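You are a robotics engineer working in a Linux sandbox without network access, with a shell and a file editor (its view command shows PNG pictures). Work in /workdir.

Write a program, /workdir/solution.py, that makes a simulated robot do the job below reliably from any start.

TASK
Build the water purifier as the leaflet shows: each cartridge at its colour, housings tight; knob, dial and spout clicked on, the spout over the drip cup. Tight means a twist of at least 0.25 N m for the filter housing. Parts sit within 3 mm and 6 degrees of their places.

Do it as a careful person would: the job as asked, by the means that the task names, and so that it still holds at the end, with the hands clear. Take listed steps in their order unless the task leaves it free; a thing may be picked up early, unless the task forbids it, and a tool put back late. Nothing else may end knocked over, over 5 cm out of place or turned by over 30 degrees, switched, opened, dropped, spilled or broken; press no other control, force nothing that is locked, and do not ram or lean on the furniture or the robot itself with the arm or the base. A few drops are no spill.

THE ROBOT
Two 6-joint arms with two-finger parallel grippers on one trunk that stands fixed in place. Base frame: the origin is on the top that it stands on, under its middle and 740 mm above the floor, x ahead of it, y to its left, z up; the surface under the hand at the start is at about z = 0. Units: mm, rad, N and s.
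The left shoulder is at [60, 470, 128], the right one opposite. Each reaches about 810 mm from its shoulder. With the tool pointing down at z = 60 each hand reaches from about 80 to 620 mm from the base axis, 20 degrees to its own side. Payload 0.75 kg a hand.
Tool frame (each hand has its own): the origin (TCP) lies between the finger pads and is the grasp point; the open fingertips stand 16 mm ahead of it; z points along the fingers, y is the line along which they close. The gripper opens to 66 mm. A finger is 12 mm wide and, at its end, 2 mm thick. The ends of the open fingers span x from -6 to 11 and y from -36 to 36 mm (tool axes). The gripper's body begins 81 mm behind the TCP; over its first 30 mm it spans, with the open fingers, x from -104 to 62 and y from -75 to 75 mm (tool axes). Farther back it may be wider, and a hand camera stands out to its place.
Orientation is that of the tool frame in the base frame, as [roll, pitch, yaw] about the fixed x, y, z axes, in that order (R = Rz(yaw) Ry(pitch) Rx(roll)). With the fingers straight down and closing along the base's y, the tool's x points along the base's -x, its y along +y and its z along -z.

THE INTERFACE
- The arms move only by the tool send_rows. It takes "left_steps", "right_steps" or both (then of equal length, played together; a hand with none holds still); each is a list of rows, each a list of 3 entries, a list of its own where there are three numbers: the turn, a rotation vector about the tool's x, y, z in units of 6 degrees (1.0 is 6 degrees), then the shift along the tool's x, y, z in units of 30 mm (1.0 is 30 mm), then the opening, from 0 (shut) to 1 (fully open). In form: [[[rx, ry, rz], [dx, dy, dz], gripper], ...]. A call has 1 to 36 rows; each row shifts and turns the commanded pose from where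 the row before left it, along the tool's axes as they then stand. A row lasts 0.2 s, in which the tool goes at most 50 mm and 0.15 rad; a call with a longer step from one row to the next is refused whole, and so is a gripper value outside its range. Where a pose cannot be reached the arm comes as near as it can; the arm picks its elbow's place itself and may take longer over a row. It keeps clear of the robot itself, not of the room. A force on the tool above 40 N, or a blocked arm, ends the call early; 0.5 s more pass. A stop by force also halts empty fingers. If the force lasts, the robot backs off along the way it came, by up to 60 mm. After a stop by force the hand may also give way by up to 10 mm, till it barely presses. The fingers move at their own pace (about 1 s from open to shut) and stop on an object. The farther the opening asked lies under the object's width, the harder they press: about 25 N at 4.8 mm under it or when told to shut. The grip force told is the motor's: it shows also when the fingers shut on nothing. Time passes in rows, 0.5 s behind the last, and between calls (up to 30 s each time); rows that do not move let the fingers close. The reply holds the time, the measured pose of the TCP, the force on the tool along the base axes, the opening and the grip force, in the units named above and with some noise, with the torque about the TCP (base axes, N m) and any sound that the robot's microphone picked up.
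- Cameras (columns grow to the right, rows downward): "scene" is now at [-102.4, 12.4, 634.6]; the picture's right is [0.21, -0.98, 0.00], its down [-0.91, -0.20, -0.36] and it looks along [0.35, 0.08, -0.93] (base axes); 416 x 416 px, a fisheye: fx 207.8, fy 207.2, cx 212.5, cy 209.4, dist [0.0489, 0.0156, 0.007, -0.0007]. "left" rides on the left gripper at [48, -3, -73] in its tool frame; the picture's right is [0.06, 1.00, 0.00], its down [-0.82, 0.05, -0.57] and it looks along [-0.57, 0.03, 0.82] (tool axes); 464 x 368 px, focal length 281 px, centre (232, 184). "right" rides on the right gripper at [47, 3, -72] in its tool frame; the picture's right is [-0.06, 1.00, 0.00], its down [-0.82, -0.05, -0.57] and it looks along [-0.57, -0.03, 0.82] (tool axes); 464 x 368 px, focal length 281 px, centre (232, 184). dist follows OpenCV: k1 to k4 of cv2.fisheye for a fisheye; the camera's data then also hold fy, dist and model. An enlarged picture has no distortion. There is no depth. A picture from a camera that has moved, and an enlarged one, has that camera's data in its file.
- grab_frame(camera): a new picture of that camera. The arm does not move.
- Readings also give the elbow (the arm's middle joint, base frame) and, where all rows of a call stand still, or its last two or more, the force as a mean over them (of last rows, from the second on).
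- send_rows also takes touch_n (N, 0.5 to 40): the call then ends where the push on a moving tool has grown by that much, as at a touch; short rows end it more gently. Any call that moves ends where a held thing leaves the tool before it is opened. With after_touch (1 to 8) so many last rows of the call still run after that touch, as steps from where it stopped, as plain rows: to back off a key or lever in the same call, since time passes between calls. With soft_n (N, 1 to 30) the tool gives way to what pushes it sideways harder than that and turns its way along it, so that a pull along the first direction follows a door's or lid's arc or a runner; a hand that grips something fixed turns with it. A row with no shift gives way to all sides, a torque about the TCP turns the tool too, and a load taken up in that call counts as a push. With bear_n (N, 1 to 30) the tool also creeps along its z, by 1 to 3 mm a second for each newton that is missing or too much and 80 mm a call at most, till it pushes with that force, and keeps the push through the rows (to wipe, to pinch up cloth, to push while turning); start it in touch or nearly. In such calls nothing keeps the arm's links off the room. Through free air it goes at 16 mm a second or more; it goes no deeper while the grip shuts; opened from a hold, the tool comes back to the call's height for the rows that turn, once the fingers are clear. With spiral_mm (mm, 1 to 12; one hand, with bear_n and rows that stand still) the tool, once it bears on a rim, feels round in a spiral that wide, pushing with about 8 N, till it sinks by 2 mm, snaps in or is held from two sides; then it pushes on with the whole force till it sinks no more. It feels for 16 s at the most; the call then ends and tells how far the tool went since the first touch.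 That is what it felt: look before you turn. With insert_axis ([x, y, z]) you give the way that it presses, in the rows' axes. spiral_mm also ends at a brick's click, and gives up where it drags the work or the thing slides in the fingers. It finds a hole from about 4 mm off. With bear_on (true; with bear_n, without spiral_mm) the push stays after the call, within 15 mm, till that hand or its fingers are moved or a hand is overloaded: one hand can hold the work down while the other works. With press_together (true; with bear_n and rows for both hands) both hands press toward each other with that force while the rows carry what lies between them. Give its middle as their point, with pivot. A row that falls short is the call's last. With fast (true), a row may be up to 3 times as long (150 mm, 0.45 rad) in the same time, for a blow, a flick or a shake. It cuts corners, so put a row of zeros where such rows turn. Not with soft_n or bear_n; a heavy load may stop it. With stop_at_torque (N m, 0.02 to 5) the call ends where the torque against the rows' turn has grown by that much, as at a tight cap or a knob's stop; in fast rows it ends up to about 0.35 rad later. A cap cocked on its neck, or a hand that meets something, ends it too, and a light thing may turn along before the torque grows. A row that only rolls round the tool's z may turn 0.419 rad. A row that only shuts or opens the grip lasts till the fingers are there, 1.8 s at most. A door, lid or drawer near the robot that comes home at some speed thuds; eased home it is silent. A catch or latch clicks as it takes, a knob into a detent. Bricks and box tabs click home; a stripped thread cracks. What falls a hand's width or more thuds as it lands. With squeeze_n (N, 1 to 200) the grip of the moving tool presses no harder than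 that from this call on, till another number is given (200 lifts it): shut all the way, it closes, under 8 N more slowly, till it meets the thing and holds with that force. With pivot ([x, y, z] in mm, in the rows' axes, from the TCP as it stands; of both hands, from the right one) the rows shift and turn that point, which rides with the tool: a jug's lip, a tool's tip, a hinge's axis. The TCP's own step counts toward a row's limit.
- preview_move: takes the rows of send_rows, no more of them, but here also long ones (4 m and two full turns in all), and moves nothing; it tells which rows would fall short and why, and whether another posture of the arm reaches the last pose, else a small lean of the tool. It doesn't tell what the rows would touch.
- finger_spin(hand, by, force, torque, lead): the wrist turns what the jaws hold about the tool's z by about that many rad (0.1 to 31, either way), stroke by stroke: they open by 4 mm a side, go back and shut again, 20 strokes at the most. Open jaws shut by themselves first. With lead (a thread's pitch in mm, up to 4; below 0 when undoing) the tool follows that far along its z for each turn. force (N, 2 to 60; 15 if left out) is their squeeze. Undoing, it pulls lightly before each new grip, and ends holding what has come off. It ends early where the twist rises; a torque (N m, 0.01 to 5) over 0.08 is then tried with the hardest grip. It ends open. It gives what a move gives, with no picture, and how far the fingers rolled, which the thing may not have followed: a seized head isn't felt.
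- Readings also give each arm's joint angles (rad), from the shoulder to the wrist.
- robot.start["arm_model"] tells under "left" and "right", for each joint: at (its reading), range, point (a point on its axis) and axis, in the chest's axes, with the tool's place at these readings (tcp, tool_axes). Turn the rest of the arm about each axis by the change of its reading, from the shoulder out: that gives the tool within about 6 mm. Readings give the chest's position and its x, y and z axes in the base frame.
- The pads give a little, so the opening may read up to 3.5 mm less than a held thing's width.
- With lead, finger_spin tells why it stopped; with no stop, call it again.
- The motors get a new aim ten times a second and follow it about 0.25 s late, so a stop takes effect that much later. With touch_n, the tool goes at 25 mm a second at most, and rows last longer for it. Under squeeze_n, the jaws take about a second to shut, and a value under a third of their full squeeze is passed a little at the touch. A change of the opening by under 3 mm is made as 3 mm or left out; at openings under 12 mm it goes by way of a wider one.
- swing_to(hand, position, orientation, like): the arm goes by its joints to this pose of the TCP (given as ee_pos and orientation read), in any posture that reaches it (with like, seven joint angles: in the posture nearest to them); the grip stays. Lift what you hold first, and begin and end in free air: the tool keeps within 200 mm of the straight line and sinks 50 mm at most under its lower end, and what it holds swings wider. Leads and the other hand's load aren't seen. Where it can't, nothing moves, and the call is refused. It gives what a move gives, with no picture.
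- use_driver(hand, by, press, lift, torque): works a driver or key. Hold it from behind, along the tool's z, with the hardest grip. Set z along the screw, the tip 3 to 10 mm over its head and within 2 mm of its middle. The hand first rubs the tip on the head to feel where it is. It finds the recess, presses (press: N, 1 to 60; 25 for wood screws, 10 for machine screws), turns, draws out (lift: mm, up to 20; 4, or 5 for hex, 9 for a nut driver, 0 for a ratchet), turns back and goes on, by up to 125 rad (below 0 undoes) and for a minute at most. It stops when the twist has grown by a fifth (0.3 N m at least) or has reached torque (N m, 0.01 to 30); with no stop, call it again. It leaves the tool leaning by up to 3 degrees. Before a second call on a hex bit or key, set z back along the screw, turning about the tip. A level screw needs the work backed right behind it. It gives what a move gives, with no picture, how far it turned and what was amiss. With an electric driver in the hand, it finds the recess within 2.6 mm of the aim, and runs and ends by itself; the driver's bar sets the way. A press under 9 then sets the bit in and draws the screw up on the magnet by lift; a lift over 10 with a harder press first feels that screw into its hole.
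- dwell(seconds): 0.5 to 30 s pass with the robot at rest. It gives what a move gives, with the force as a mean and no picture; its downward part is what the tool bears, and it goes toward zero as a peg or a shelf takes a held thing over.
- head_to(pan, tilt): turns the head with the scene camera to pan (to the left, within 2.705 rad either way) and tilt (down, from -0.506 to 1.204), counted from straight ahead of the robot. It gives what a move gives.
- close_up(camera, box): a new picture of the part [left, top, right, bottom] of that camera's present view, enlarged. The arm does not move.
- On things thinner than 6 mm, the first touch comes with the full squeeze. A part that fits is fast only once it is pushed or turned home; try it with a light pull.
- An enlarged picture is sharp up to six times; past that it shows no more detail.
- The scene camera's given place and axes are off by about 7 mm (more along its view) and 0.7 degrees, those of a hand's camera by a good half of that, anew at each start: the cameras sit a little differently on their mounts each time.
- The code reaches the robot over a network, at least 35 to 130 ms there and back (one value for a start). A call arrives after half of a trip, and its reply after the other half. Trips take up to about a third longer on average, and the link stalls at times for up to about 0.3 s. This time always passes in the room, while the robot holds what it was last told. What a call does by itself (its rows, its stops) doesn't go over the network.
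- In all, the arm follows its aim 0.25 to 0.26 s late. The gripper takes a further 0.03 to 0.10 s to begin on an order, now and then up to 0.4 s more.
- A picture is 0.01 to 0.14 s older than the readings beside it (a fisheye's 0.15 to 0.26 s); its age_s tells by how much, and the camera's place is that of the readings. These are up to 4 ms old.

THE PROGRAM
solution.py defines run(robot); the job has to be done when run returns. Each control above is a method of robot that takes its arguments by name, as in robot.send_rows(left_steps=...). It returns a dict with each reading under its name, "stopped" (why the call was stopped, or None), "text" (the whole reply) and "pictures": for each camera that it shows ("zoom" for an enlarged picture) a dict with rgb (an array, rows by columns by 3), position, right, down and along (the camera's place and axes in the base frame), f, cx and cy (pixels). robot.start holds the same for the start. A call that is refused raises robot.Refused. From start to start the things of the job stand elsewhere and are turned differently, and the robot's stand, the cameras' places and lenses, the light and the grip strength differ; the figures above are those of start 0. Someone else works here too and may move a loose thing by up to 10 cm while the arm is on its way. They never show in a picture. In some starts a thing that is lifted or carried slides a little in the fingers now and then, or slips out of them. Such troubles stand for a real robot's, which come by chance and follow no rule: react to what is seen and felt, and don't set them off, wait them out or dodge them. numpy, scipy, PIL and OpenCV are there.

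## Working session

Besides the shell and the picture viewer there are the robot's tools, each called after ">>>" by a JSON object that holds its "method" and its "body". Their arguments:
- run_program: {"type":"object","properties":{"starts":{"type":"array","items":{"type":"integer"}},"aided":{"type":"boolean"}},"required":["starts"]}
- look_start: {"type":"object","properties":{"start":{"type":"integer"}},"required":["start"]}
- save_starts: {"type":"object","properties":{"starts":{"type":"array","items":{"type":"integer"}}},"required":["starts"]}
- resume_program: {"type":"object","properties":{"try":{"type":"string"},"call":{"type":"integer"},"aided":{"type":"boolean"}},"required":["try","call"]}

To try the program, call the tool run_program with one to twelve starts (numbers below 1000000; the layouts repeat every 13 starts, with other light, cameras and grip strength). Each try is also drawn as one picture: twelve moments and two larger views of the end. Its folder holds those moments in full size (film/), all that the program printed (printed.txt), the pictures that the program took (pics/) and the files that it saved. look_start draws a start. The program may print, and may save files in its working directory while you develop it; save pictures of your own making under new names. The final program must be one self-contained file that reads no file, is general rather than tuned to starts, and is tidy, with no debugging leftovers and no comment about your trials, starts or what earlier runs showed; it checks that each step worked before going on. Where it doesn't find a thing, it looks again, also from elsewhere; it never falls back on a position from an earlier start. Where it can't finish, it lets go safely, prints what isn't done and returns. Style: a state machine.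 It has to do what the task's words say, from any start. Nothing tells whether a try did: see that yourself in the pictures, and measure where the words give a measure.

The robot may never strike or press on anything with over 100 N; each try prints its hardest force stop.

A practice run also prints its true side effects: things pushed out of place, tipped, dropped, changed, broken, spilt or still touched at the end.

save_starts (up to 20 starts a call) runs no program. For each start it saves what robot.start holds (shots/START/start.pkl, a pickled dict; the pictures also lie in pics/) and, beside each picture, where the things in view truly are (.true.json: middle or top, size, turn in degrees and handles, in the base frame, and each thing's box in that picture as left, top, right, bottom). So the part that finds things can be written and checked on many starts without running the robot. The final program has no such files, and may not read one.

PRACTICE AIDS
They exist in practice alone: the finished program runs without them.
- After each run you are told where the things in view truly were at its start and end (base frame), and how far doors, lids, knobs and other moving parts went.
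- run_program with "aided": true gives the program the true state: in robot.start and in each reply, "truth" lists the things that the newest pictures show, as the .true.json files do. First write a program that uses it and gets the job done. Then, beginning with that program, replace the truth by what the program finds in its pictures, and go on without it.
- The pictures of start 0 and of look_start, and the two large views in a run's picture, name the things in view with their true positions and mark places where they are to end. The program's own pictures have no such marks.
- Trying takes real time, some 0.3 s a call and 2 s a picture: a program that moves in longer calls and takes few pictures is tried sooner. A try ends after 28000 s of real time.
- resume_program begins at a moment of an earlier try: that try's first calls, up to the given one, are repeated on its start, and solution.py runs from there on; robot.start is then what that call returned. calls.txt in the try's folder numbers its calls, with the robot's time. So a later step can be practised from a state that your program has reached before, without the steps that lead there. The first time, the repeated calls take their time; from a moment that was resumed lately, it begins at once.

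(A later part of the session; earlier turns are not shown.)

View /workdir/runs/061_start107/film.png

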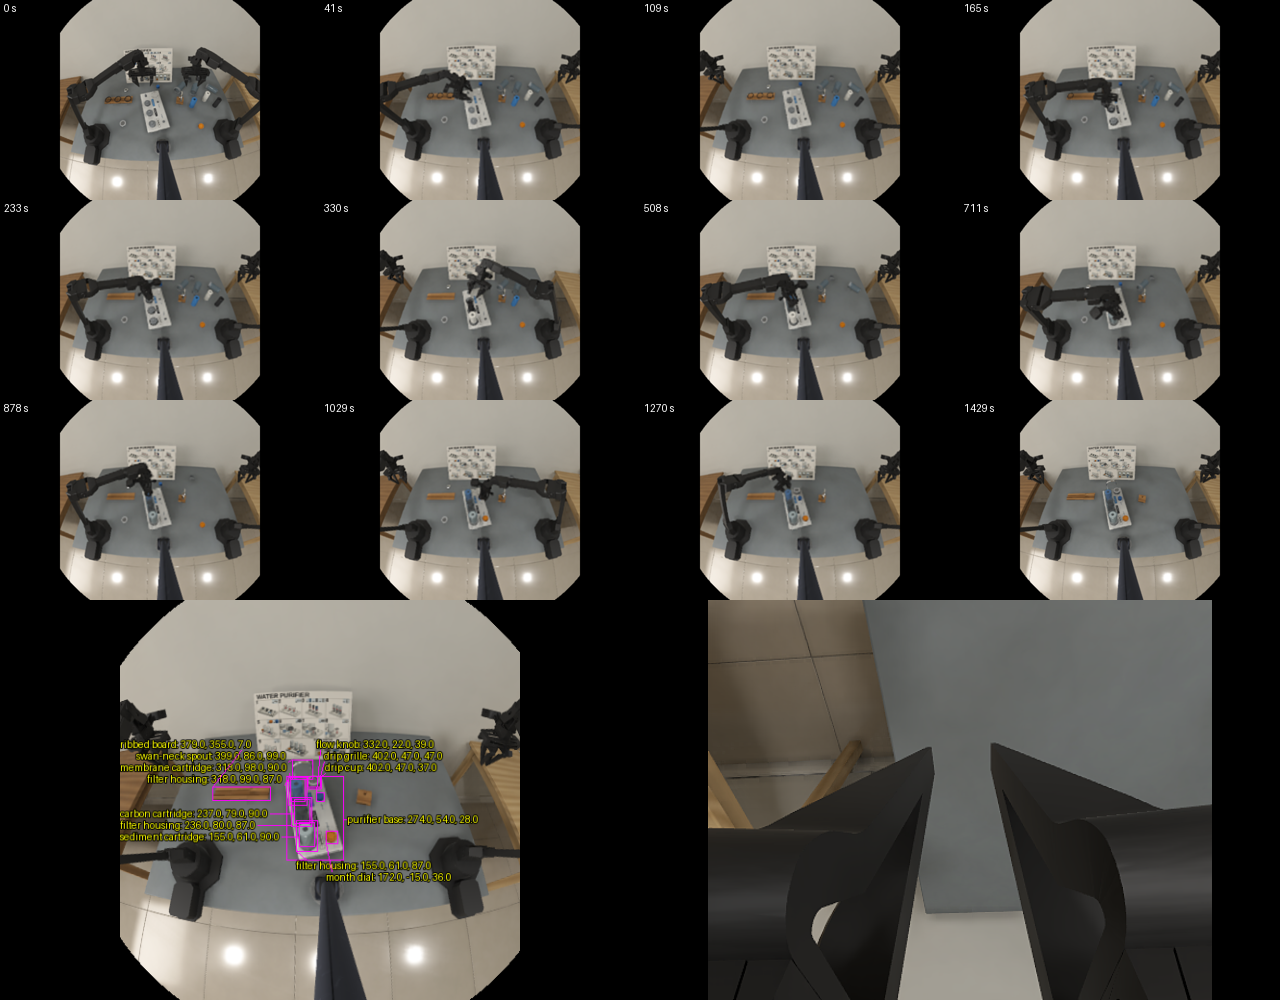

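```bash
cd /workdir; cmp solution.py dev/final_v14.py && echo same; wc -l solution.py; grep -nE "open\(|pickle|np\.load|imread|imwrite|truth|\.save\(" solution.py | head; ls runs | grep ^061; ls runs/061_start107; for s in 101 102 103 104 105 106 107 108 109 110; do echo "== $s"; cat runs/061_start$s/printed.txt | cut -c1-160; done
```

```text
same
2916 solution.py
061_start101
061_start102
061_start103
061_start104
061_start105
061_start106
061_start107
061_start108
061_start109
061_start110
calls.txt
film
film.png
pics
printed.txt
solution.py
== 101
setback: the filter housing 3 is not where it was
setback: the right arm was stopped: stopped in row 6 (right hand): the held thing left the tool; the commanded pose is now the measured one
setback: the drip grille does not sit right
setback: no hand can bring the drip grille to its place
the purifier is built
== 102
setback: the sealing ring 3 does not sit right
the purifier is built
== 103
setback: the sealing ring 2 does not sit right
setback: the drip cup does not go on
the purifier is built
== 104
setback: the base has been shifted
setback: the base has been shifted
the purifier is built
== 105
setback: the sealing ring 1 is not in the fingers
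setback: the filter housing 3 does not take the thread
setback: the left arm was stopped: stopped in row 6 (left hand): the force on the tool changed by as much as was asked; the commanded pose now lies on the row's
setback: the month dial is not where it was
the purifier is built
== 106
setback: the drip cup is not in the fingers
setback: the drip cup is not where it was
the purifier is built
== 107
setback: the spout does not sit right
the purifier is built
== 108
setback: the filter housing 3 is not where it was
the purifier is built
== 109
setback: the sediment cartridge has slid in the fingers
setback: the right arm was stopped: stopped in row 3 (right hand): the force on the tool changed by as much as was asked; the commanded pose now lies on the row
setback: the right arm was stopped: stopped in row 3 (right hand): the force on the tool changed by as much as was asked; the commanded pose now lies on the row
the purifier is built
== 110
setback: the right arm was stopped: stopped in row 11 (right hand): the held thing left the tool; the commanded pose is now the measured one
setback: the drip cup is not in the fingers
setback: the drip cup is not where it was
the purifier is built
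```

```bash
cd /workdir; grep -nE "spout" solution.py | head -80; ls dev/src
```

```text
270:    """The base: x runs along it toward the spout, y toward the heads, and z = 0 is the table."""
335:    """The spout: a socket about z, and a tube that rises from it, arches along x and points down again."""
534:              ("spout collar", SPOUT_COLLAR, CHROME, BASE.stub), ("spout", SWAN_NECK, CHROME, BASE.stub)]
1351:    """The pose of a spout that has been set upright on its peg; leaning as it rests, it would wedge."""
1381:        self.stands = {}  # the poses of the rings' board and of the spout's block
1477:        The spout cannot stand, but it can swivel loosely on its stub."""
1943:        """Finds the rings' board or the spout's block, unless it is still where it was."""
2174:        """Joints that turn the held spout about its foot to its goal, the way round that is clear of the housings;
2200:        """Whether only the fingers' edges have the spout's tube. After some tries, less will do."""
2270:        """The free hand's pictures of the spout's stub and what is over it, from two sides well apart."""
2303:    def sight_upright_spout(self):
2304:        """Seen edge-on, the spout tells little of how far off it is; the base or the block under it tells more."""
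2347:            fit = self.sight_upright_spout()
2377:        """Finds how the held spout stands to its stub, and takes that for its grip. Returns by how much it was off."""
2595:        """Holds the spout just over its stub, and corrects for what the free hand sees there."""
2604:        """Turns the spout on its stub; before it is clicked on, looks how it is held and corrects for that."""
2666:        """Pushes the spout home. If the fingers slide instead, it is left on its stub for a new grip."""
10_geometry.py
20_shapes.py
30_vision.py
40_arm.py
50_planning.py
55_bench.py
60_survey.py
65_scan.py
80_job.py
```

```bash
cd /workdir; sed -n 262,360p solution.py; sed -n 520,560p solution.py
```

```text
STUB = Lathe([(0, 0, 0), (8.7, 0, 0), (8.7, 10.3, 0.2), (6, 10.3, 0), (6, 25, 0.2), (0, 25, 0)], DARK_INSIDE, 1.5)
SPIGOT = Lathe([(0, 10.3, -1), (6, 10.3, -1), (6, 23.5, -1), (0, 23.5, -1)], pitch=0.8)  # what the collar leaves bare
STUB_IN_COLLAR = Lathe([(0, 0, 0), (18, 0, 0), (18, 8, 0.5), (16, 10, 0.5), (9.2, 10, 0.7), (6, 10.3, 0.3),
                        (6, 25, 0.2), (0, 25, 0)], pitch=1.2)
SEAT = Lathe([(27.7, 0, -1), (30, 0, -1), (30, 5, 0.3), (28, 5, 0.3)], pitch=5)


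class PurifierBase:
    """The base: x runs along it toward the spout, y toward the heads, and z = 0 is the table."""
    round = False
    half = (162.0, 75.0)
    heads = [np.array([x, 35.0, DECK]) for x in (-115.0, -31.0, 53.0)]
    labels = [np.array([x, -8.0, DECK]) for x in (-115.0, -31.0, 53.0)]
    dial_post = np.array([-115.0, -43.0, DECK])
    knob_post = np.array([49.0, -43.0, DECK])
    stub = np.array([127.0, 35.0, DECK])
    seat = np.array([122.0, -34.0, DECK])

    def __init__(self):
        self.features = [(HEAD, at) for at in self.heads] + [
            (POST, self.dial_post), (POST, self.knob_post), (STUB, self.stub), (SEAT, self.seat)]
        self.bosses = [cylinder(23.4, DECK, DECK + 15, at[:2]) for at in self.heads]
        self.bosses += [cylinder(7.3, DECK, DECK + 30, at[:2]) for at in self.heads]
        self.bosses += [cylinder(8, DECK, DECK + 25, self.stub[:2])]
        self.bosses += [cylinder(4.5, DECK, DECK + 12, at[:2]) for at in (self.dial_post, self.knob_post)]
        self.solids = [box((-162, -75, 0), (162, 75, DECK)), cylinder(30, 0, DECK + 5, self.seat[:2])] + self.bosses

    def edges(self, eye):
        rows = []
        for i, middle in enumerate(self.labels):
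            half, kind = ((32.3, 7.35), DARK_LINE) if i == 0 else ((32.8, 7.85), DARK_INSIDE)
            for out, along, reach, length in sides(half):
                at = middle + out * reach
                rows.append(line_edge(at - along * (length - 1.5), at + along * (length - 1.5), 2.5,
                                      out=out, kind=kind))
        for out, along, reach, length in sides((160.7, 74.4)):
            if eye @ out < reach - 5:
                at = out * reach + UP * (DECK - 1.8)
                rows.append(line_edge(at - along * (length - 10), at + along * (length - 10), 7,
                                      out=-out, weight=0.3, kind=DARK_INSIDE))
        rows = np.concatenate(rows)
        for boss in self.bosses:
            rows = rows[~boss.hides(rows[:, :3], eye, 1.0)]
        rows = [rows]
        for shape, at in self.features:
            rows.append(shape.edges(eye - at))
            rows[-1][:, :3] += at
        return np.concatenate(rows)


class Slab:
    """A square-edged block that lies on z = 0."""
    round = False

    def __init__(self, half_length, half_width, height, pitch=2.5):
        self.half, self.height, self.pitch = (half_length, half_width), height, pitch
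        self.solids = [box((-half_length, -half_width, 0), (half_length, half_width, height))]
        self.centre, self.radius = UP * height / 2, half_width
        self.samples = grid(np.linspace(4 - half_length, half_length - 4, 9),
                            np.linspace(4 - half_width, half_width - 4, 4), [height])

    def edges(self, eye):
        rows = []
        for out, along, reach, length in sides(self.half):
            ends = [out * reach + sign * along * length for sign in (-1, 1)]
            facing = eye @ out > reach
            rows.append(line_edge(*(ends + UP * self.height), self.pitch, weight=0.5 if facing else 1.0))
            if facing:
                rows.append(line_edge(*ends, self.pitch, weight=0.5))
        return np.concatenate(rows)


class SwanNeck:
    """The spout: a socket about z, and a tube that rises from it, arches along x and points down again."""
    round, mark = False, None

    def __init__(self, socket, tube, top, reach, bends, mouth):
        self.socket, self.tube, self.reach = socket, tube, reach
        self.radius, self.height = reach / 2 + socket.radius, top + tube
        self.centre, self.size = np.array([reach / 2, 0, top / 2]), np.hypot(2 * self.radius, self.height)
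        arc = np.linspace(0, np.pi / 2, 9)
        corner = np.stack([1 - np.cos(arc), 0 * arc, np.sin(arc) - 1], 1)
        line = np.vstack([(0, 0, socket.height), corner * bends[0] + (0, 0, top),
                          corner[::-1] * (-bends[1], 0, bends[1]) + (reach, 0, top), (reach, 0, mouth)])
        run = np.r_[0, np.cumsum(np.linalg.norm(np.diff(line, axis=0), axis=1))]
        self.middle = np.stack([np.interp(np.linspace(0, run[-1], 90), run, c) for c in line.T], 1)
        self.samples = np.vstack([socket.samples[::4], self.middle[::3]])
        self.solids = self.blinds = socket.solids + [
            rod(line[a], line[b], tube + 1) for a, b in ((0, 1), (1, 5), (5, 9), (9, 10), (10, 14), (14, 18), (18, 19))]

    def edges(self, eye):
        along = unit(np.gradient(self.middle, axis=0))
        out = np.cross(along, unit(eye - self.middle))
        plain = np.linalg.norm(out, axis=1) > 0.3
        rows = [edge_rows(self.middle + side * self.tube * unit(out), along)[plain] for side in (-1, 1)]
        rows = np.concatenate(rows + [self.socket.edges(eye)])
        sight = unit(eye - rows[:, :3])[:, None]
        gap = self.middle - rows[:, None, :3]
        ahead = (gap * sight).sum(-1)
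    def swap(self, twin):
        """Lets a part just like this one take its role."""
        for name in ("pose", "losses", "leads", "rivals", "fallen", "tried"):
            vars(self)[name], vars(twin)[name] = getattr(twin, name), getattr(self, name)


def leaflet_steps():
    """The parts in the leaflet's order."""
    steps = [(f"sealing ring {i + 1}", SEAL, BLACK, at) for i, at in enumerate(BASE.heads)]
    steps += [(f"{name} cartridge", FILTER, colour, at)
              for name, colour, at in zip(("sediment", "carbon", "membrane"), (WHITE, BLACK, BLUE), BASE.heads)]
    steps += [(f"filter housing {i + 1}", BOWL, CLEAR, BASE.heads[i]) for i in (1, 0, 2)]
    steps += [("month dial", MONTH_DIAL, ORANGE, BASE.dial_post), ("flow knob", FLOW_KNOB, BLUE, BASE.knob_post),
              ("drip cup", DRIP_CUP, GREY, BASE.seat), ("drip grille", DRIP_GRILLE, PALE, BASE.seat),
              ("spout collar", SPOUT_COLLAR, CHROME, BASE.stub), ("spout", SWAN_NECK, CHROME, BASE.stub)]
    return [Part(name, kind, colour, pose_of(turn(2, -92 * DEG), at + UP * kind.rest))
            for name, kind, colour, at in steps]


# ------------------------------------------------------------------ vision

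def look_up(image, pixels):
    """Bilinear samples of an image at pixel positions of any shape."""
    flat = (pixels.reshape(-1, 2) - 0.5).astype(np.float32)
    padded = np.resize(flat, (-(-len(flat) // 1024), 1024, 2)) if len(flat) else np.zeros((1, 1, 2), np.float32)
    values = cv2.remap(image, padded, None, cv2.INTER_LINEAR, borderMode=cv2.BORDER_CONSTANT)
    return values.reshape((-1,) + image.shape[2:])[:len(flat)].reshape(pixels.shape[:-1] + image.shape[2:])


def blurred(image, sigma):
    return cv2.GaussianBlur(image, (0, 0), sigma)


class View:
    """A pinhole picture, the pose of its camera and a mask of the pixels that show the room."""

    def __init__(self, rgb, f, centre, pose, free=None):
        self.rgb = np.asarray(rgb, np.float32)
        self.f, self.centre, self.pose = f, np.array(centre, float), pose
        self.free = np.ones(self.rgb.shape[:2], np.float32) if free is None else free
        self.free[:3], self.free[-3:], self.free[:, :3], self.free[:, -3:] = 0, 0, 0, 0
```

```bash
cd /workdir; sed -n 2560,2916p solution.py
```

```text
            held = straightened(held)
            self.arm.glide(held @ inverse(self.grip), 15)
            if self.is_on_stub(held) and self.is_on_stub(self.move.goal) and self.swivel_path() is not None:
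                return self.swivel
        self.arm.glide(shifted(held @ inverse(self.grip), UP * max(entry + HOVER, LIFT)), 40)
        self.check_hold()
        if not self.kind.long:
            self.measure_grip()
        return self.bring

    # states: putting it on

    def bring(self):
        """Carries the part over its goal, or over a free spot if the grip will not do for the goal."""
        self.part.losses = self.part.leads = self.part.tried = ()
        self.rig.sounds = []
        self.bias = np.eye(4)
        if not self.bench.adapt(self.move, self.part, self.grip) or not self.goal_in_reach() or self.holds_too_low():
            self.move = self.bench.plan_rest(self.part, self.arm, self.grip)
        spare = min(self.kind.shape.height / 4, 25)  # a tall part may hang lower than it did
        overs = np.array([self.over_goal(max(self.entry + HOVER, LIFT) + spare * share) for share in (1, 0.5, 0)])
        self.go(self.arm, overs[np.argmax(np.r_[self.arm.solve(overs[:2])[1] > 0, True])])
        return self.align

    def align(self):
        self.check_hold()
        if self.entry:
            self.measure_goal()
        if self.measure_grip():
            raise Trouble(f"the {self.part.name} has slid in the fingers")
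        if not self.entry:
            return self.set_down
        return {SEAL: self.hook_ring, SWAN_NECK: self.line_up}.get(self.kind, self.insert)

    def line_up(self):
        """Holds the spout just over its stub, and corrects for what the free hand sees there."""
        for _ in range(3):
            self.centre(self.entry + 8)
            if self.measure_socket() < 3:
                break
        self.park(but=self.arm)
        return self.insert

    def swivel(self):
        """Turns the spout on its stub; before it is clicked on, looks how it is held and corrects for that."""
        for look in (True, False):
            path = self.swivel_path()
            stopped = "out of reach" if path is None else self.arm.follow(path, free=False)
            if stopped:
                raise Trouble(f"the {self.part.name} does not swivel: {stopped}")
            self.check_hold()
            if self.holds_by_edges() or not self.move.final:
                return self.release
            if look:
                self.bias = pose_of(place=(self.arm.pose @ self.grip - self.move.goal)[:3, 3] * (1, 1, 0))
                self.measure_grip()
        return self.click

    def set_down(self):
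        self.arm.glide(self.over_goal(8), 40, touch_n=25)
        self.descend(-1.5)
        return self.release

    def hook_ring(self):
        """Dips the ring's free side over the head, draws it against the head and lowers the held side."""
        arm, tool = self.arm, self.tool_for(self.goal)
        side = unit((carry(tool, PINCH) - self.goal[:3, 3]) * (1, 1, 0))

        def at(height, beyond, tilt=HOOK_TILTS[0]):
            return shifted(tool @ self.grip @ hooked(inverse(self.grip), tilt), UP * height - side * beyond)

        arm.glide(at(28, 4), 30)
        arm.settle(at(28, 4), 1.0, self.grip[:3, 3], upright=0.4)
        dip = arm.solve(at(19, 4))[0]
        corners = [arm.joints, dip, dip, arm.pushing(at(19, 0), 2 * side),
                   arm.pushing(at(SEAL.drop, 0, HOOK_TILTS[1]), 2 * side - 1.5 * UP)]
        arm.follow(np.concatenate([np.linspace(a, b, 6)[1:] for a, b in zip(corners, corners[1:])]), free=False)
        overshoot = self.held_miss() @ side
        arm.ease()
        self.check_hold()
        if overshoot > 4:
            raise Trouble(f"the {self.part.name} has not caught on its head")
        return self.release

    def insert(self):
        """Lowers the part onto its place, and feels for the way where it stands on something."""
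        kind = self.kind
        pressed = kind is SWAN_NECK and self.move.final
        lowest = 4 if pressed else 1.5 if kind.clicks else kind.drop - 1.5
        entered = max(self.entry - 7, lowest)
        self.centre(self.entry + 4)
        if kind is DRIP_GRILLE:  # the fingertips meet the cup's rim, and would wedge if they pressed on it
            self.descend(lowest)
            self.arm.ease()
            return self.release
        self.feel_down(entered, 4.5 if kind is BOWL else 1.5)
        if entered > lowest + 30:
            self.centre(lowest + 9)
        if kind is BOWL or kind.clicks:
            if entered > lowest and self.descend(lowest) > 10:
                raise Trouble(f"the {self.part.name} jams on its way down")
        elif entered > lowest:
            self.feel_down(lowest, 1.5)
        return self.click if pressed else self.release

    def click(self):
        """Pushes the spout home. If the fingers slide instead, it is left on its stub for a new grip."""
        self.push_to_click()
        if not self.clicked():
            self.measure_grip()
            if np.linalg.norm(self.held_miss() * (1, 1, 0.5)) > 6:
                raise Trouble(f"the {self.part.name} has not clicked on")
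        return self.release

    def release(self):
        self.arm.set_jaw(spread_for(self.kind, letting_go=True))
        self.part.pose, self.grip = self.arm.pose @ self.grip, None
        self.back_away()
        return self.inspect

    def inspect(self):
        """Looks whether the part has stayed where it was put. A housing is proved by screwing it on."""
        part, final = self.part, self.move.final
        if not (final and self.kind is BOWL):
            if self.kind is SWAN_NECK and not self.entry:
                fit = self.sight(self.goal, 9, [0], 0.012, expected=True)
            elif self.kind is SWAN_NECK and self.clicked():  # from above, which shows whether it is over the cup
                self.aim_camera(self.arm, carry(self.goal, SPOUT.centre), 0.0, 0.0, 240)
                fit = self.sight(self.goal, 3, [0], 0.006, expected=True)
            elif self.kind is SWAN_NECK:
                fit = self.sight(shifted(self.goal, 3 * UP * final) @ SPOUT_LOOSE, 3, [0], 0.006, expected=True)
            else:
                tilt = 0.11 if self.kind in (SEAL, DRIP_GRILLE) else 0.02
                fit = self.sight(self.goal, 6, np.arange(-4, min(self.entry, 16) + 5, 2), tilt, expected=True)
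            part.pose, miss = fit.pose, step_between(self.goal, fit.pose)
            if fit.outline < 0.4 and not (self.kind.clicks and self.clicked()):
                part.lose(self.goal)
                raise Trouble(f"the {part.name} has not stayed where it was put")
            if not final:
                return self.survey
            if self.kind.clicks:
                amiss = not self.clicked() or self.kind is SWAN_NECK and fit.outline > 0.6 and abs(miss[2]) > 8 * DEG
            else:
                amiss = np.linalg.norm(miss[3:]) > 4 or np.linalg.norm(miss[:2]) > 5 * DEG
            cocked = np.linalg.norm(miss[3:5]) < 4 and fit.pose[2, 2] > (0.95 if self.kind is SEAL else 0.88)
            if amiss and cocked and self.kind.straddle and self.move.tamps < 3:
                return self.tamp
            if amiss:
                raise Trouble(f"the {part.name} does not sit right")
        part.pose = shifted(self.bench.base @ part.seat, UP * BOWL.drop * (self.kind is BOWL))
        part.home, part.done, part.turned = True, self.kind is not BOWL, 0.0
        return self.choose

    def tamp(self):
        """Pushes a part home with both fingertips: a dial till it clicks, a ring or a grille that is cocked."""
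        arm, part, kind = self.arm, self.part, self.kind
        bearings, leans = grid(np.arange(0, 360, 10) * DEG, span(48, 8) * DEG).T
        axes, corners = tool_axes(bearings, leans), PINCH + 5.2 * np.sign(leans)[:, None] * X_AXIS
        top = np.r_[carry(part.pose, kind.shape.centre)[:2], self.goal[2, 3] + kind.shape.height + 1]
        tools = pose_of(axes, top - (axes @ corners[..., None])[..., 0])
        quality = stance_quality(arm, tools, 28, kind.straddle, self.bench.solids(part))
        quality -= np.abs(leans) + Rotation.from_matrix(axes @ arm.pose[:3, :3].T).magnitude()
        quality += np.abs(axes[:, :2, 1] @ part.pose[:2, 2]) * (25 if kind is DRIP_GRILLE else 5)
        self.move.tamps += 1
        if quality.max() == -np.inf:
            raise Trouble(f"the {part.name} does not sit right")
        down = tools[quality.argmax()]
        arm.set_jaw(kind.straddle)
        self.go(arm, shifted(down, 28 * UP))
        arm.settle(shifted(down, 20 * UP), 0.8, upright=0.3)
        arm.follow(arm.line(down, 20), free=False, touch_n=20)
        if kind.clicks:
            self.push_to_click()
        elif kind is SEAL:
            arm.press([-4 * UP, -7 * UP, -7 * UP])
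        else:  # the high side is pressed down, and drawn off the cup's rim
            ways = turn(2, np.array([0, 0, 50, -50, 0]) * DEG) @ unit(part.pose[:3, 2] * (1, 1, 0))
            arm.press([-3 * UP] + [2.5 * way + 3.5 * (way @ arm.outward) * arm.outward - 4 * UP for way in ways])
        arm.glide(shifted(down, 14 * UP), 40)
        arm.glide(backed(down), 60)
        return self.inspect

    # states: screwing a housing tight

    def seize(self):
        """Brings a hand round the top of a housing that stands on its thread."""
        arm, stroke = self.bench.plan_stroke(self.part)
        self.park(but=arm)
        arm.set_jaw(FULL_OPENING)
        self.go(arm, stroke.outside)
        self.move, self.stroke = Move(arm, stroke.outside, stroke.outside, 0.0), stroke
        inside = arm.forward(self.along_stroke([stroke.door], self.part.turned)[0])
        arm.settle(stroke.outside, 2, upright=0.5, tries=5)
        arm.glide(inside, 25, touch_n=20)
        if arm.pose[2, 3] - inside[2, 3] > 9:
            raise Trouble(f"the fingers have not got round the {self.part.name}")
        arm.settle(inside, 1.5, tries=4)
        if self.part.turned > 2 * THREAD:
            return self.rethread
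        self.swing(stroke.door, 0)
        return self.screw

    def swing(self, start, end):
        """Takes the open fingers round the housing, from one angle of the stroke to another."""
        if abs(end - start) > 0.05:
            angles = np.linspace(start, end, int(abs(end - start) / SPIN_STEP) + 2)
            self.arm.follow(self.along_stroke(angles, self.part.turned))

    def back_out(self):
        """Takes the open hand off the housing."""
        stroke, angles = self.stroke, np.arange(len(self.stroke.tools)) * SPIN_STEP
        gaps = np.abs(self.along_stroke(angles, self.part.turned) - self.arm.joints).max(1)
        self.swing(angles[gaps.argmin()], stroke.door)
        self.stroke = None
        self.arm.glide(stroke.outside, 60)

    def screw(self):
        """One stroke of the wrist; slowly where the end of the thread is near."""
        arm, part = self.arm, self.part
        arm.set_jaw(0)
        if arm.opening < FILTER.width + 5:
            part.lose(part.pose)
        self.check_hold()
        sweep, pace = (len(self.stroke.tools) - 1) * SPIN_STEP, 0.03
        if part.turned < THREAD - 1.9:
            sweep, pace = min(sweep, THREAD - 1.5 - part.turned), 0.14
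        angles = np.linspace(0, sweep, int(sweep / pace) + 2)[1:]
        before = arm.pose
        stopped = arm.follow(self.along_stroke(angles, part.turned + angles), free=False, stop_at_torque=0.15)
        tight = stopped and self.twist()
        swept = (np.arctan2(*before[1::-1, 1]) - np.arctan2(*arm.pose[1::-1, 1]) + 0.3) % (2 * np.pi) - 0.3
        part.turned += swept
        arm.set_jaw(FULL_OPENING if tight else LOOSE)
        if stopped:
            arm.rest()
        if tight:
            return self.leave_housing
        if part.turned > 2 * THREAD:
            raise Trouble(f"the {part.name} does not take the thread")
        self.swing(swept, 0)
        return self.screw

    def rethread(self):
        """A housing that spins freely has dropped past the start of its thread. Lifts it and sets it on again."""
        arm, down = self.arm, self.arm.pose
        self.part.turned = THREAD
        arm.set_jaw(0)
        self.check_hold()
        arm.glide(shifted(down, (BOWL.drop + 6) * UP), 20, touch_n=20)
        arm.follow(arm.line(shifted(down, (BOWL.drop - 4) * UP), 10), free=False, touch_n=20)
        arm.ease()
        arm.set_jaw(LOOSE)
        self.part.turned = 0.0
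        self.swing(self.stroke.door, 0)
        return self.screw

    def twist(self):
        """Turns on in small steps. Returns whether the housing holds against the twist."""
        for step in range(8):
            about = -UP @ self.arm.pose[:3, :3] * 0.02 / (6 * DEG)
            self.arm.send([[about.tolist(), [0, 0, 0], 0.0]] + [[[0, 0, 0], [0, 0, 0], 0.0]] * 3)
            twist = self.arm.reads("moment")[2]
            if twist > TWIST or step > 1 and twist < 0.3:
                break
        return twist > TWIST

    def leave_housing(self):
        part = self.part
        if part.turned < THREAD - 1.2:
            raise Trouble(f"the {part.name} binds before the end of its thread")
        part.pose, part.done = self.bench.base @ part.seat, True
        self.back_out()
        return self.choose

    # states: when something has gone wrong

    def recover(self, trouble):
        """The state to go on with after a trouble."""
        print(f"setback: {trouble}")
        if self.part is None:
            self.false_starts += 1
            return self.orient if self.false_starts < MOST_STARTS else self.give_up
        self.part.tries += 1
        if self.part.tries > MOST_TRIES:
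            return self.give_up
        return self.withdraw if self.grip is not None and self.holds() else self.retreat

    def rise_clear(self):
        """Lifts the held part off whatever it is on."""
        self.arm.rest()
        entry = self.bench.entry(self.part, self.arm.pose @ self.grip)
        if entry:
            self.arm.glide(shifted(self.arm.pose, UP * (entry + HOVER)), 30)

    def withdraw(self):
        """Lifts the part off and tries again, now and then with a new grip. If it does not come off, it is let go."""
        with suppress(Trouble):
            self.rise_clear()
        if self.bench.entry(self.part, self.arm.pose @ self.grip) > min(self.kind.entry / 2, 7):
            return self.retreat
        self.check_hold()
        self.measure_grip()
        if self.part.tries % 3 == 0 and self.kind is not SWAN_NECK:
            self.move = self.bench.plan_rest(self.part, self.arm, self.grip)
        return self.bring

    def retreat(self):
        """Opens the empty hand and takes it back."""
        missed = self.grip is not None and bool(self.part.tried)
        if self.grip is not None and not missed:
            self.part.lose(self.arm.pose @ self.grip)
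        self.grip = None
        if self.move is None:
            return self.choose
        arm = self.arm
        arm.set_jaw(max(arm.opening, FULL_OPENING if self.stroke else spread_for(self.kind, letting_go=True)))
        arm.rest()
        with suppress(Trouble):
            if self.stroke:
                self.back_out()
            elif arm.pose[2, 3] < 180:
                self.back_away()
        if missed:
            return self.review
        self.move = self.stroke = None
        return self.choose

    def give_up(self):
        """Sets down what is held and takes the hands away."""
        try:
            if self.grip is not None and self.holds():
                self.rise_clear()
                self.move = self.bench.plan_rest(self.part, self.arm, self.grip)
                self.go(self.arm, self.over_goal(max(self.entry + HOVER, LIFT)))
                self.set_down()
        except (Trouble, self.rig.robot.Refused) as trouble:
            print(f"setback: {trouble}")
        with suppress(Trouble, self.rig.robot.Refused):
            self.retreat()
        return self.finish

    def finish(self):
        """Takes the hands clear and tells what is left."""
        with suppress(Trouble, self.rig.robot.Refused):
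            self.park()
        left = [part.name for part in (self.bench.parts if self.bench else leaflet_steps()) if not part.done]
        print("not done: " + ", ".join(left) if left else "the purifier is built")


def run(robot):
    job = Job(robot)
    state = job.orient
    while state:
        try:
            state = state()
        except (Trouble, robot.Refused) as trouble:
            state = job.recover(trouble)
```

```bash
cd /workdir; grep -nE "^SPOUT|^SWAN_NECK|^CUP|^DRIP_CUP" -A2 solution.py | head -40; cat runs/061_start107/calls.txt | tail -75 | cut -c1-150; ls runs/061_start107/pics | tail -20; ls runs/061_start107/film
```

```text
420:CUP = Lathe([(0, 0, 0), (26, 0, 0), (27, 1, 0), (27, 22, 1), (24.1, 22, 1), (24.1, 17, 0.3), (20.9, 17, 0.5),
421-             (20.9, 5, 0.3), (0, 5, 0)], within=(21, 3, 14), mark=(1, 16, 25, 0.12))
422-GRILLE = Lathe([(0, 0, 0), (22, 0, 0), (23.5, 1.5, 0), (23.5, 9, 0.7), (0, 9, 0)], within=(20.5, 7, 9),
--
428:SPOUT = SwanNeck(SOCKET, tube=4.85, top=120.0, reach=68.0, bends=(37.0, 21.0), mouth=74.0)
429-RING_BOARD = Slab(125, 30.5, 7, pitch=5)
430-PEG_BLOCK = Slab(32, 28, 10)
431:SPOUT_ON_PEG = pose_of(turn(1, 3.5 * DEG), (-12.5, 0, 12))
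432:SPOUT_LOOSE = pose_of(turn(1, 5 * DEG), (-1.5, 0, -0.8))  # how it sags when it is let go on its stub
433-PEG_TOP = 37.0
434-RIBS = 14.0  # the height at which the rings lie on their board
--
471:DRIP_CUP = Kind(CUP, 54, (Hold(9),), rest=0, entry=5)
472-DRIP_GRILLE = Kind(GRILLE, 47, (Hold(5), Hold(6.5, cost=0.6)), rest=16, entry=6, drop=2, straddle=36)
473:SPOUT_COLLAR = Kind(COLLAR, 36, (Hold(2), Hold(4.5, cost=0.5)), rest=0, entry=25)
474:SWAN_NECK = Kind(SPOUT, 10, (Hold(88, 13, 0, 2), Hold(52, 11, 0.4, 24), Hold(52, 5, 0.8, 24),
475-                             Hold(120, 13, 0.2, 2, out=38)), rest=10.3, entry=15, clicks=True, long=True)
476-
830 1312.6 s close_up
831 1318.6 s send_rows
832 1318.7 s grab_frame
833 1324.3 s send_rows
834 1324.4 s grab_frame
835 1328.1 s send_rows
836 1328.9 s send_rows
837 1329.7 s send_rows
838 1335.2 s send_rows
839 1335.3 s grab_frame
840 1335.4 s close_up
841 1340.0 s send_rows
842 1340.0 s grab_frame
843 1340.1 s close_up
844 1342.7 s send_rows
845 1346.5 s send_rows
846 1346.6 s grab_frame
847 1346.7 s close_up
848 1351.2 s send_rows
849 1351.2 s grab_frame
850 1351.3 s close_up
851 1355.9 s send_rows
852 1357.4 s send_rows
853 1359.1 s send_rows
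854 1360.7 s send_rows
855 1362.7 s send_rows
856 1364.1 s send_rows
857 1365.5 s send_rows
858 1367.2 s send_rows
859 1368.2 s send_rows
860 1370.4 s send_rows
861 1370.5 s grab_frame
862 1371.5 s send_rows
863 1372.3 s swing_to
864 1374.7 s send_rows
865 1379.2 s send_rows
866 1379.3 s close_up
867 1379.5 s close_up
868 1379.8 s close_up
869 1380.0 s close_up
870 1380.1 s close_up
871 1380.3 s close_up
872 1380.5 s close_up
873 1380.7 s close_up
874 1382.3 s send_rows
875 1386.3 s send_rows
876 1386.4 s grab_frame
877 1386.8 s grab_frame
878 1388.7 s send_rows
879 1389.5 s send_rows
880 1392.3 s send_rows
881 1393.1 s send_rows
882 1393.8 s send_rows
883 1394.6 s send_rows
884 1395.4 s send_rows
885 1396.4 s send_rows
886 1397.2 s send_rows
887 1398.4 s send_rows
888 1400.2 s send_rows
889 1402.1 s send_rows
890 1406.5 s send_rows
891 1406.6 s grab_frame
892 1406.7 s close_up
893 1410.9 s send_rows
894 1411.0 s grab_frame
895 1413.7 s send_rows
896 1415.1 s send_rows
897 1416.4 s send_rows
898 1418.0 s send_rows
899 1419.0 s send_rows
900 1421.4 s send_rows
901 1423.8 s send_rows
902 1423.9 s grab_frame
903 1424.0 s close_up
904 1428.4 s send_rows
928_zoom.json
928_zoom.png
929_zoom.json
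929_zoom.png
930_zoom.json
930_zoom.png
933_left.json
933_left.png
934_left.json
934_left.png
948_right.json
948_right.png
949_zoom.json
949_zoom.png
952_left.json
952_left.png
960_left.json
960_left.png
961_zoom.json
961_zoom.png
00_0s.png
01_41s.png
02_109s.png
03_165s.png
04_233s.png
05_330s.png
06_508s.png
07_711s.png
08_878s.png
09_1029s.png
10_1270s.png
11_1429s.png
```

View /workdir/start0/pics/000_scene.png

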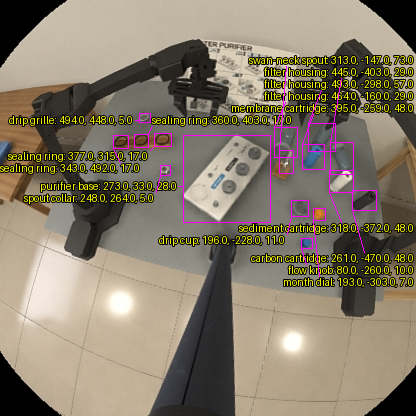

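View /workdir/runs/061_start107/pics/961_zoom.png

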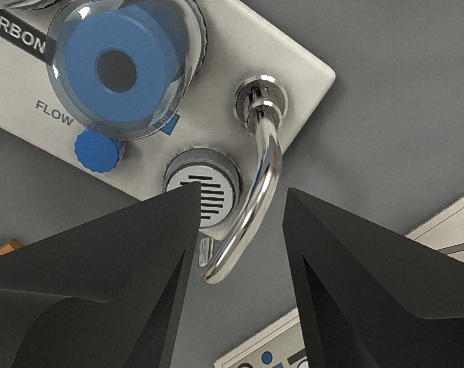

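```bash
cd /workdir; sed -n 2165,2400p solution.py; ls dev | head -100
```

```text
        raise Trouble(f"the {self.part.name} does not go on")

    def push_to_click(self):
        arm, start = self.arm, self.arm.pose[2, 3]
        if not self.clicked():
            arm.press([out * arm.outward - down * UP for down, out in CLICK_PUSHES],
                      lambda: self.clicked() or arm.pose[2, 3] < start - 28)

    def swivel_path(self):
        """Joints that turn the held spout about its foot to its goal, the way round that is clear of the housings;
        None if the arm cannot go that way."""
        arm, held = self.arm, self.arm.pose @ self.grip
        seat = self.bench.base @ self.part.seat
        start, end = ((heading(inverse(seat) @ pose) + np.pi / 2) % (2 * np.pi) - np.pi / 2
                      for pose in (held, self.move.goal))
        axes = seat[:3, :3] @ turn(2, np.linspace(start, end, int(abs(end - start) / 0.06) + 3))
        path, room = arm.solve(pose_of(axes, held[:3, 3]) @ inverse(self.grip))
        gap = arm_clearance(arm, path, hand_points(arm.opening), self.obstacles(arm))
        able = room.min() > -0.1 and gap.min() > 4 and np.abs(np.diff([arm.joints, *path], axis=0)).max() < 0.3
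        return path if able else None

    def along_stroke(self, angles, turned):
        """Joints at angles of the screwing stroke, for a housing that has been turned on so far."""
        steps = np.asarray(angles) / SPIN_STEP
        before = np.clip(steps.astype(int), 0, len(self.stroke.tools) - 2)
        sunk = -UP * np.minimum(np.broadcast_to(turned, steps.shape), THREAD)[:, None] * PITCH / (2 * np.pi)
        a, b = (self.arm.solve(shifted(self.stroke.tools[before + i], sunk))[0] for i in (0, 1))
        return a + (b - a) * (steps - before)[:, None]

    # looking and feeling

    def holds(self):
        return -4 < self.arm.opening - self.kind.width < 2.5

    def holds_by_edges(self):
        """Whether only the fingers' edges have the spout's tube. After some tries, less will do."""
        return self.kind is SWAN_NECK and self.arm.opening < (8.8 if len(self.part.tried) < 4 else 7.5)

    def holds_too_low(self):
        """Whether the fingertips would meet the cup's rim before the grille is in. After some tries, it will do."""
        tips = carry(inverse(self.grip), hand_points(self.kind.width)[:TIP_POINTS])
        return self.kind is DRIP_GRILLE and self.move.final and tips[:, 2].min() < 2.6 and self.part.tries < 5

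    def check_hold(self):
        if not self.holds():
            raise Trouble(f"the {self.part.name} is not in the fingers")

    def clicked(self):
        return [sound for sound in self.rig.sounds if sound in ("snap", "pop")][-1:] == ["snap"]

    def is_on_stub(self, pose):
        return np.linalg.norm((self.bench.base @ self.part.seat - pose)[:3, 3]) < 12

    def held_miss(self):
        """How far the held part's foot is from its goal."""
        return (self.arm.pose @ self.grip)[:3, 3] - self.goal[:3, 3]

    def lay_out(self, view):
        """Starts the picture of the table afresh."""
        self.bench = Bench(self.rig.arms, self.calibration.base)
        scan = Scan(view, self.bench)
        scan.find_base()
        self.bench.fixtures += scan.find_leaflet()
        scan.find_loose_things()

    def close_look(self, pose):
        return self.arm.close_look(carry(pose, self.kind.shape.centre), self.kind.shape.size)

    def outlooks(self, target, marks, weights=None):
        """The free hand's poses for looking at a target, where they look from, and how much they see of the marks."""
        arm = self.other(self.arm)
        bearings, leans, distances = grid(np.arange(0, 360, 12) * DEG, (0.2, 0.45, 0.7, 0.95), (240, 310, 400, 520)).T
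        poses = self.viewpoints(arm, target, tool_axes(bearings, leans), distances)
        eyes = (poses @ arm.mount)[:, :3, 3]
        blockers = self.bench.solids(self.part) + self.arm.solids()
        hidden = [np.average(np.any([solid.hides(marks, eye, 2.0) for solid in blockers], 0), weights=weights)
                  for eye in eyes]
        return poses, eyes - target, 1 - np.array(hidden)

    def look_from(self, pose, target, size):
        """The free hand's pictures of a target that the working hand is at."""
        arm = self.other(self.arm)
        self.go(arm, pose)
        views = arm.close_look(target, size)
        for view, points in product(views, self.arm.outline()):
            view.cover(points, view.f / 70)
        return views

    def side_look(self):
        """The free hand's picture of the held part, as nearly along the fingers' line as it can be had."""
        shape, held = self.kind.shape, self.arm.pose @ self.grip
        target, marks = carry(held, shape.centre * 0.8), carry(held, surface_points(shape)[::3])
        poses, ways, shown = self.outlooks(target, marks, np.exp(-marks[:, 2] / 60))
        if not len(poses):
            return []
        merit = shown * (0.3 + np.abs(unit(ways) @ self.arm.pose[:3, 1])) - np.linalg.norm(ways, axis=1) / 1500
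        views = self.look_from(poses[merit.argmax()], target, 1.2 * shape.size)
        self.park(but=self.arm)
        base = self.bias @ self.bench.base
        seen = self.fit_base(views[0], base, [0.003, 0.003, 0.005, 2, 2, 1])
        if seen is not None:
            views[-1].pose = base @ inverse(seen) @ views[-1].pose
        return views[-1:]

    def stub_looks(self):
        """The free hand's pictures of the spout's stub and what is over it, from two sides well apart."""
        target = self.goal[:3, 3] + 22 * UP
        marks = target + np.c_[13 * turn(2, np.arange(40) * 2.4)[:, :2, 0], np.linspace(-17, 30, 40)]
        poses, ways, shown = self.outlooks(target, marks)
        if not len(poses):
            return []
        merit = shown ** 2 - np.linalg.norm(ways, axis=1) / 1500 - 0.5 * np.abs(unit(ways)[:, 2] - 0.5)
        apart = np.linalg.norm(np.cross(unit(ways)[:, None], unit(ways)), axis=-1)
        pair = np.unravel_index(np.argmax(merit[:, None] + merit + 1.5 * np.minimum(apart, 0.85)), apart.shape)
        return (self.look_from(poses[i], target, 70) for i in set(pair))

    def fit_base(self, view, base, spread):
        """The pose of the base in a picture of the part's seat, or None."""
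        seat = pose_of(place=self.part.seat[:3, 3])
        blockers = self.bench.built() + [solid.placed(self.arm.pose @ self.grip) for solid in self.kind.shape.blinds]
        fit = fit_shape([view], About(BASE, seat[:3, 3]), base @ seat, spread, 3.5, blockers)
        return fit.pose @ inverse(seat) if fit.found > 0.4 and fit.visible > 0.02 else None

    def sight(self, pose, doubt, heights, tilt, expected=False, views=None):
        """Fits the part within so many mm of a pose, near one of the heights over it, and tilted by about so much."""
        shape, views = self.kind.shape, views or self.close_look(pose)
        spun = shape.round and (abs(pose[2, 2]) > 0.9 or tilt > 0.1)
        turns, axes = ([0.0], pose[:3, :3]) if spun else (span(0.15, 0.03 + tilt / 3), np.eye(3))
        tilts, shifts = span(2 * tilt, 0.07), span(doubt, 1.5 + 5 * tilt)
        about = pose_of(place=carry(pose, shape.centre))
        leans = nudged(about, np.pad(grid(tilts, tilts, turns) @ axes.T, ((0, 0), (0, 3)))) @ inverse(about) @ pose
        guesses = shifted(leans[:, None], grid(shifts, shifts, heights)).astype(np.float32).reshape(-1, 4, 4)
        spread = [tilt, tilt, max(tilt, 0.03), min(doubt / 2, 4), min(doubt / 2, 4), 2 if len(heights) > 1 else 0.5]
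        fit = seek_shape(views, shape, guesses, spread, self.bench.solids(self.part), likely=[pose] * expected)
        if self.part.fallen and shape.mark and fit.outline > 0.45 and shows_other_end(views[-1], shape, fit.pose):
            fit = fit_shape(views, shape, fit.pose @ flipped(shape), spread, 2.5, self.bench.solids(self.part))
        return fit

    def sight_upright_spout(self):
        """Seen edge-on, the spout tells little of how far off it is; the base or the block under it tells more."""
        pose, seat, on_stub = self.part.pose, self.part.seat, self.is_on_stub(self.part.pose)
        shape, support = (BASE, self.bench.base) if on_stub else (PEG_BLOCK, self.bench.stands.get(PEG_BLOCK))
        if support is None:
            return self.sight(pose, 9, [0], 0.006)
        guesses = nudged(support, grid([0], [0], span(0.04, 0.02), span(8, 1.5), span(8, 1.5), [0]))
        blockers = [solid for part in self.bench.parts if part.pose is not None for solid in part.solids]
        fit = seek_shape([self.arm.look()], shape, guesses, [0.003, 0.003, 0.02, 3, 3, 0.7], blockers)
        sure = fit.found > 0.75 and fit.visible > 0.04 if on_stub else fit.found > 0.9 and fit.visible > 0.2
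        upon = inverse(support) @ pose
        if on_stub:
            upon = pose_of(turn(2, heading(upon)), seat[:3, 3] + 3 * UP) @ SPOUT_LOOSE
            return self.sight((fit.pose if sure else support) @ upon, 2 if sure else 3, [0], 0.006, expected=True)
        if not sure:
            return self.sight(pose, 9, [0], 0.006)
        peg = SPOUT_ON_PEG[:3, 3] * (-np.sign(upon[0, 3]), 1, 1)
        upon = pose_of(turn(2, heading(upon)) @ SPOUT_ON_PEG[:3, :3], peg)
        return self.sight(fit.pose @ upon, 2.5, [0], 0.006, expected=True)

    def sight_fallen(self):
        """Fits a part that may lie anyhow. It is taken to rest on a level top unless it clearly leans."""
        part, shape, views = self.part, self.kind.shape, self.close_look(self.part.pose)
        poses, part.rivals = [part.pose, *part.rivals], ()

        def merit(fit):
            return (0.7 * fit.outline + 0.3 * fit.found) * fit.evenness * min(fit.visible / 0.3, 1) ** 0.5

        level = max((self.sight(pose, 12, span(2 * shape.round, 2), 0.012, views=views)
                     for pose in distinct(shape, [settled(self.bench, shape, pose) for pose in poses])), key=merit)
        fits = [self.sight(pose, 12, span(6, 3), 0.11, True, views) for pose in poses]
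        if max(map(merit, [level, *fits])) < 0.55 + 0.25 * (shape is RING) and shape.round:
            fits.append(self.sight(part.pose, 15, span(12, 6), 0.25, views=views))
        leaning = max(fits, key=merit)
        if shape is SPOUT:  # its thin outline tells little of how far off it is
            others = self.bench.solids(part)
            pose = rested(shape, leaning.pose, views[0].eye, others, 36)
            leaning = fit_shape(views, shape, pose, [0.05, 0.05, 0.05, 2, 2, 0.5], 5, others)
        return level if merit(level) > merit(leaning) - (0.1 if shape.round else 0.15) else leaning

    def find_close_by(self):
        """Finds the loose part about where it is thought to be. Returns by what step that has changed."""
        part = self.part
        if self.kind is SWAN_NECK and self.bench.entry(part, part.pose):
            fit = self.sight_upright_spout()
        elif part.fallen or part.tried or self.kind is SWAN_NECK:
            fit = self.sight_fallen()
        else:
            fit = self.sight(part.pose, 12, span(6, 2), 0.006 if part.pose[2, 2] > 0.999 else 0.02)
        faint = self.kind is BOWL and self.bench.entry(part, part.pose)  # its cartridge shows through
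        if fit.outline * (fit.evenness if part.losses else 1) < (0.33 if faint else 0.5):
            part.lose(part.pose)
            raise Trouble(f"the {part.name} is not where it was")
        pose = surfaced(self.kind.shape, fit.pose, carry(self.arm.pose, self.arm.mount[:3, 3]))
        step, part.pose = step_between(part.pose, pose), pose
        return step

    def measure_grip(self):
        """Finds how the part sits in the fingers. Returns whether it has slid far."""
        tool, pinch = self.arm.pose, pose_of(place=carry(inverse(self.grip), PINCH))
        views = (self.side_look() if self.kind.long else []) + self.close_look(tool @ self.grip)
        shape = About(self.kind.shape, pinch[:3, 3])
        slides = span(min(self.kind.shape.height / 2 + 4, 24), 1.5)
        guesses = tool @ nudged(self.grip @ pinch, grid([0], span(0.4, 0.04), [0], slides, [0], slides))
        sway = 0.05 if self.kind.wall else 0.015
        fit = seek_shape(views, shape, guesses, [sway, 0.04, sway, 2, 0.7, 2], self.bench.solids(self.part),
                         tool[:3, :3], [tool @ self.grip @ pinch], 0.0 if self.kind.long else 0.012)
        slide = step_between(self.grip @ pinch, inverse(tool) @ fit.pose)
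        if fit.outline < 0.45:
            return False
        self.grip = inverse(tool) @ fit.pose @ inverse(pinch)
        return np.linalg.norm(slide[:3]) > 0.15 or np.linalg.norm(slide[3:]) > 7

    def measure_socket(self):
        """Finds how the held spout stands to its stub, and takes that for its grip. Returns by how much it was off."""
        stub = self.bias @ self.bench.base @ pose_of(place=BASE.stub)
        information, pull = np.diag(1 / np.square([0.03, 0.03, 0.005, 3, 3, 3])), np.zeros(6)
        built = [solid for solid in self.bench.built() if np.linalg.norm((solid.pose - stub)[:2, 3]) > 20]
        for views in self.stub_looks():
            held, axes = self.arm.pose @ self.grip, views[0].pose[:3, :3]
            around = grid(span(9, 0.9), span(9, 0.9), [0]) @ axes.T
            blockers = built + [solid.placed(held) for solid in SOCKET.solids]
            seat = seek_shape(views, STUB_IN_COLLAR, shifted(stub, around), [0.002] * 3 + [3, 3, 0.5], blockers,
                              axes, [stub])
            spigot = fit_shape(views[-1:], SPIGOT, seat.pose, [0.002] * 3 + [0.2, 0.1, 0.1], 1.0, blockers, axes=axes)
            for view in views:
                view.pose = shifted(view.pose, (stub - spigot.pose)[:3, 3])
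            leaning = nudged(held, np.outer(span(0.15, 0.025), np.r_[axes[:, 2], 0, 0, 0]))
            fit = seek_shape(views, SPOUT, shifted(leaning[:, None], around).reshape(-1, 4, 4),
                             [0.01, 0.01, 0.05, 4, 4, 0.5], built, axes, [held])
            if min(seat.found, fit.outline) > 0.45:
                information += fit.information
                pull += fit.information @ step_between(held, fit.pose)
        step = np.linalg.solve(information, pull)
        self.grip = inverse(self.arm.pose) @ nudged(self.arm.pose @ self.grip, step)
        return np.linalg.norm(step * (60, 60, 0, 1, 1, 0.3))

    def measure_goal(self):
RES
RESUME
a1.py
a2.py
a3.py
a4.py
a5.py
a6.py
a7.py
armfit.py
ba.py
ba2.py
build.py
c1.py
c2.py
c3.py
c4.py
c5.py
c6.py
c7.py
c8.py
c9.py
cal2.py
cal3.py
d1.py
d2.py
dbg.py
dr.py
e.py
e1.py
e2.py
e3.py
e4.py
e5.py
e6.py
e7.py
e8.py
e_path.py
ed.py
f1.py
f2.py
final_v14.py
fing.py
fing2.py
fing3.py
grip_view.py
h1.py
h2.py
h3.py
h4.py
h5.py
h6.py
k1.py
k2.py
k3.py
ld.py
lg.sh
lib.py
m1.py
mont.py
off.py
ortho.py
p1.py
p2.py
p3.py
p4.py
p5.py
play.py
q1.py
q2.py
q3.py
q4.py
q5.py
r1.py
r2.py
r3.py
r4.py
r5.py
r6.py
r7.py
reach.py
refine.py
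s1.py
sag.py
sc.py
sp1.py
src
src_v1
src_v10
src_v11
src_v12
src_v13
src_v14
src_v2
src_v3
src_v4
src_v5
src_v6
src_v7
src_v7b
```

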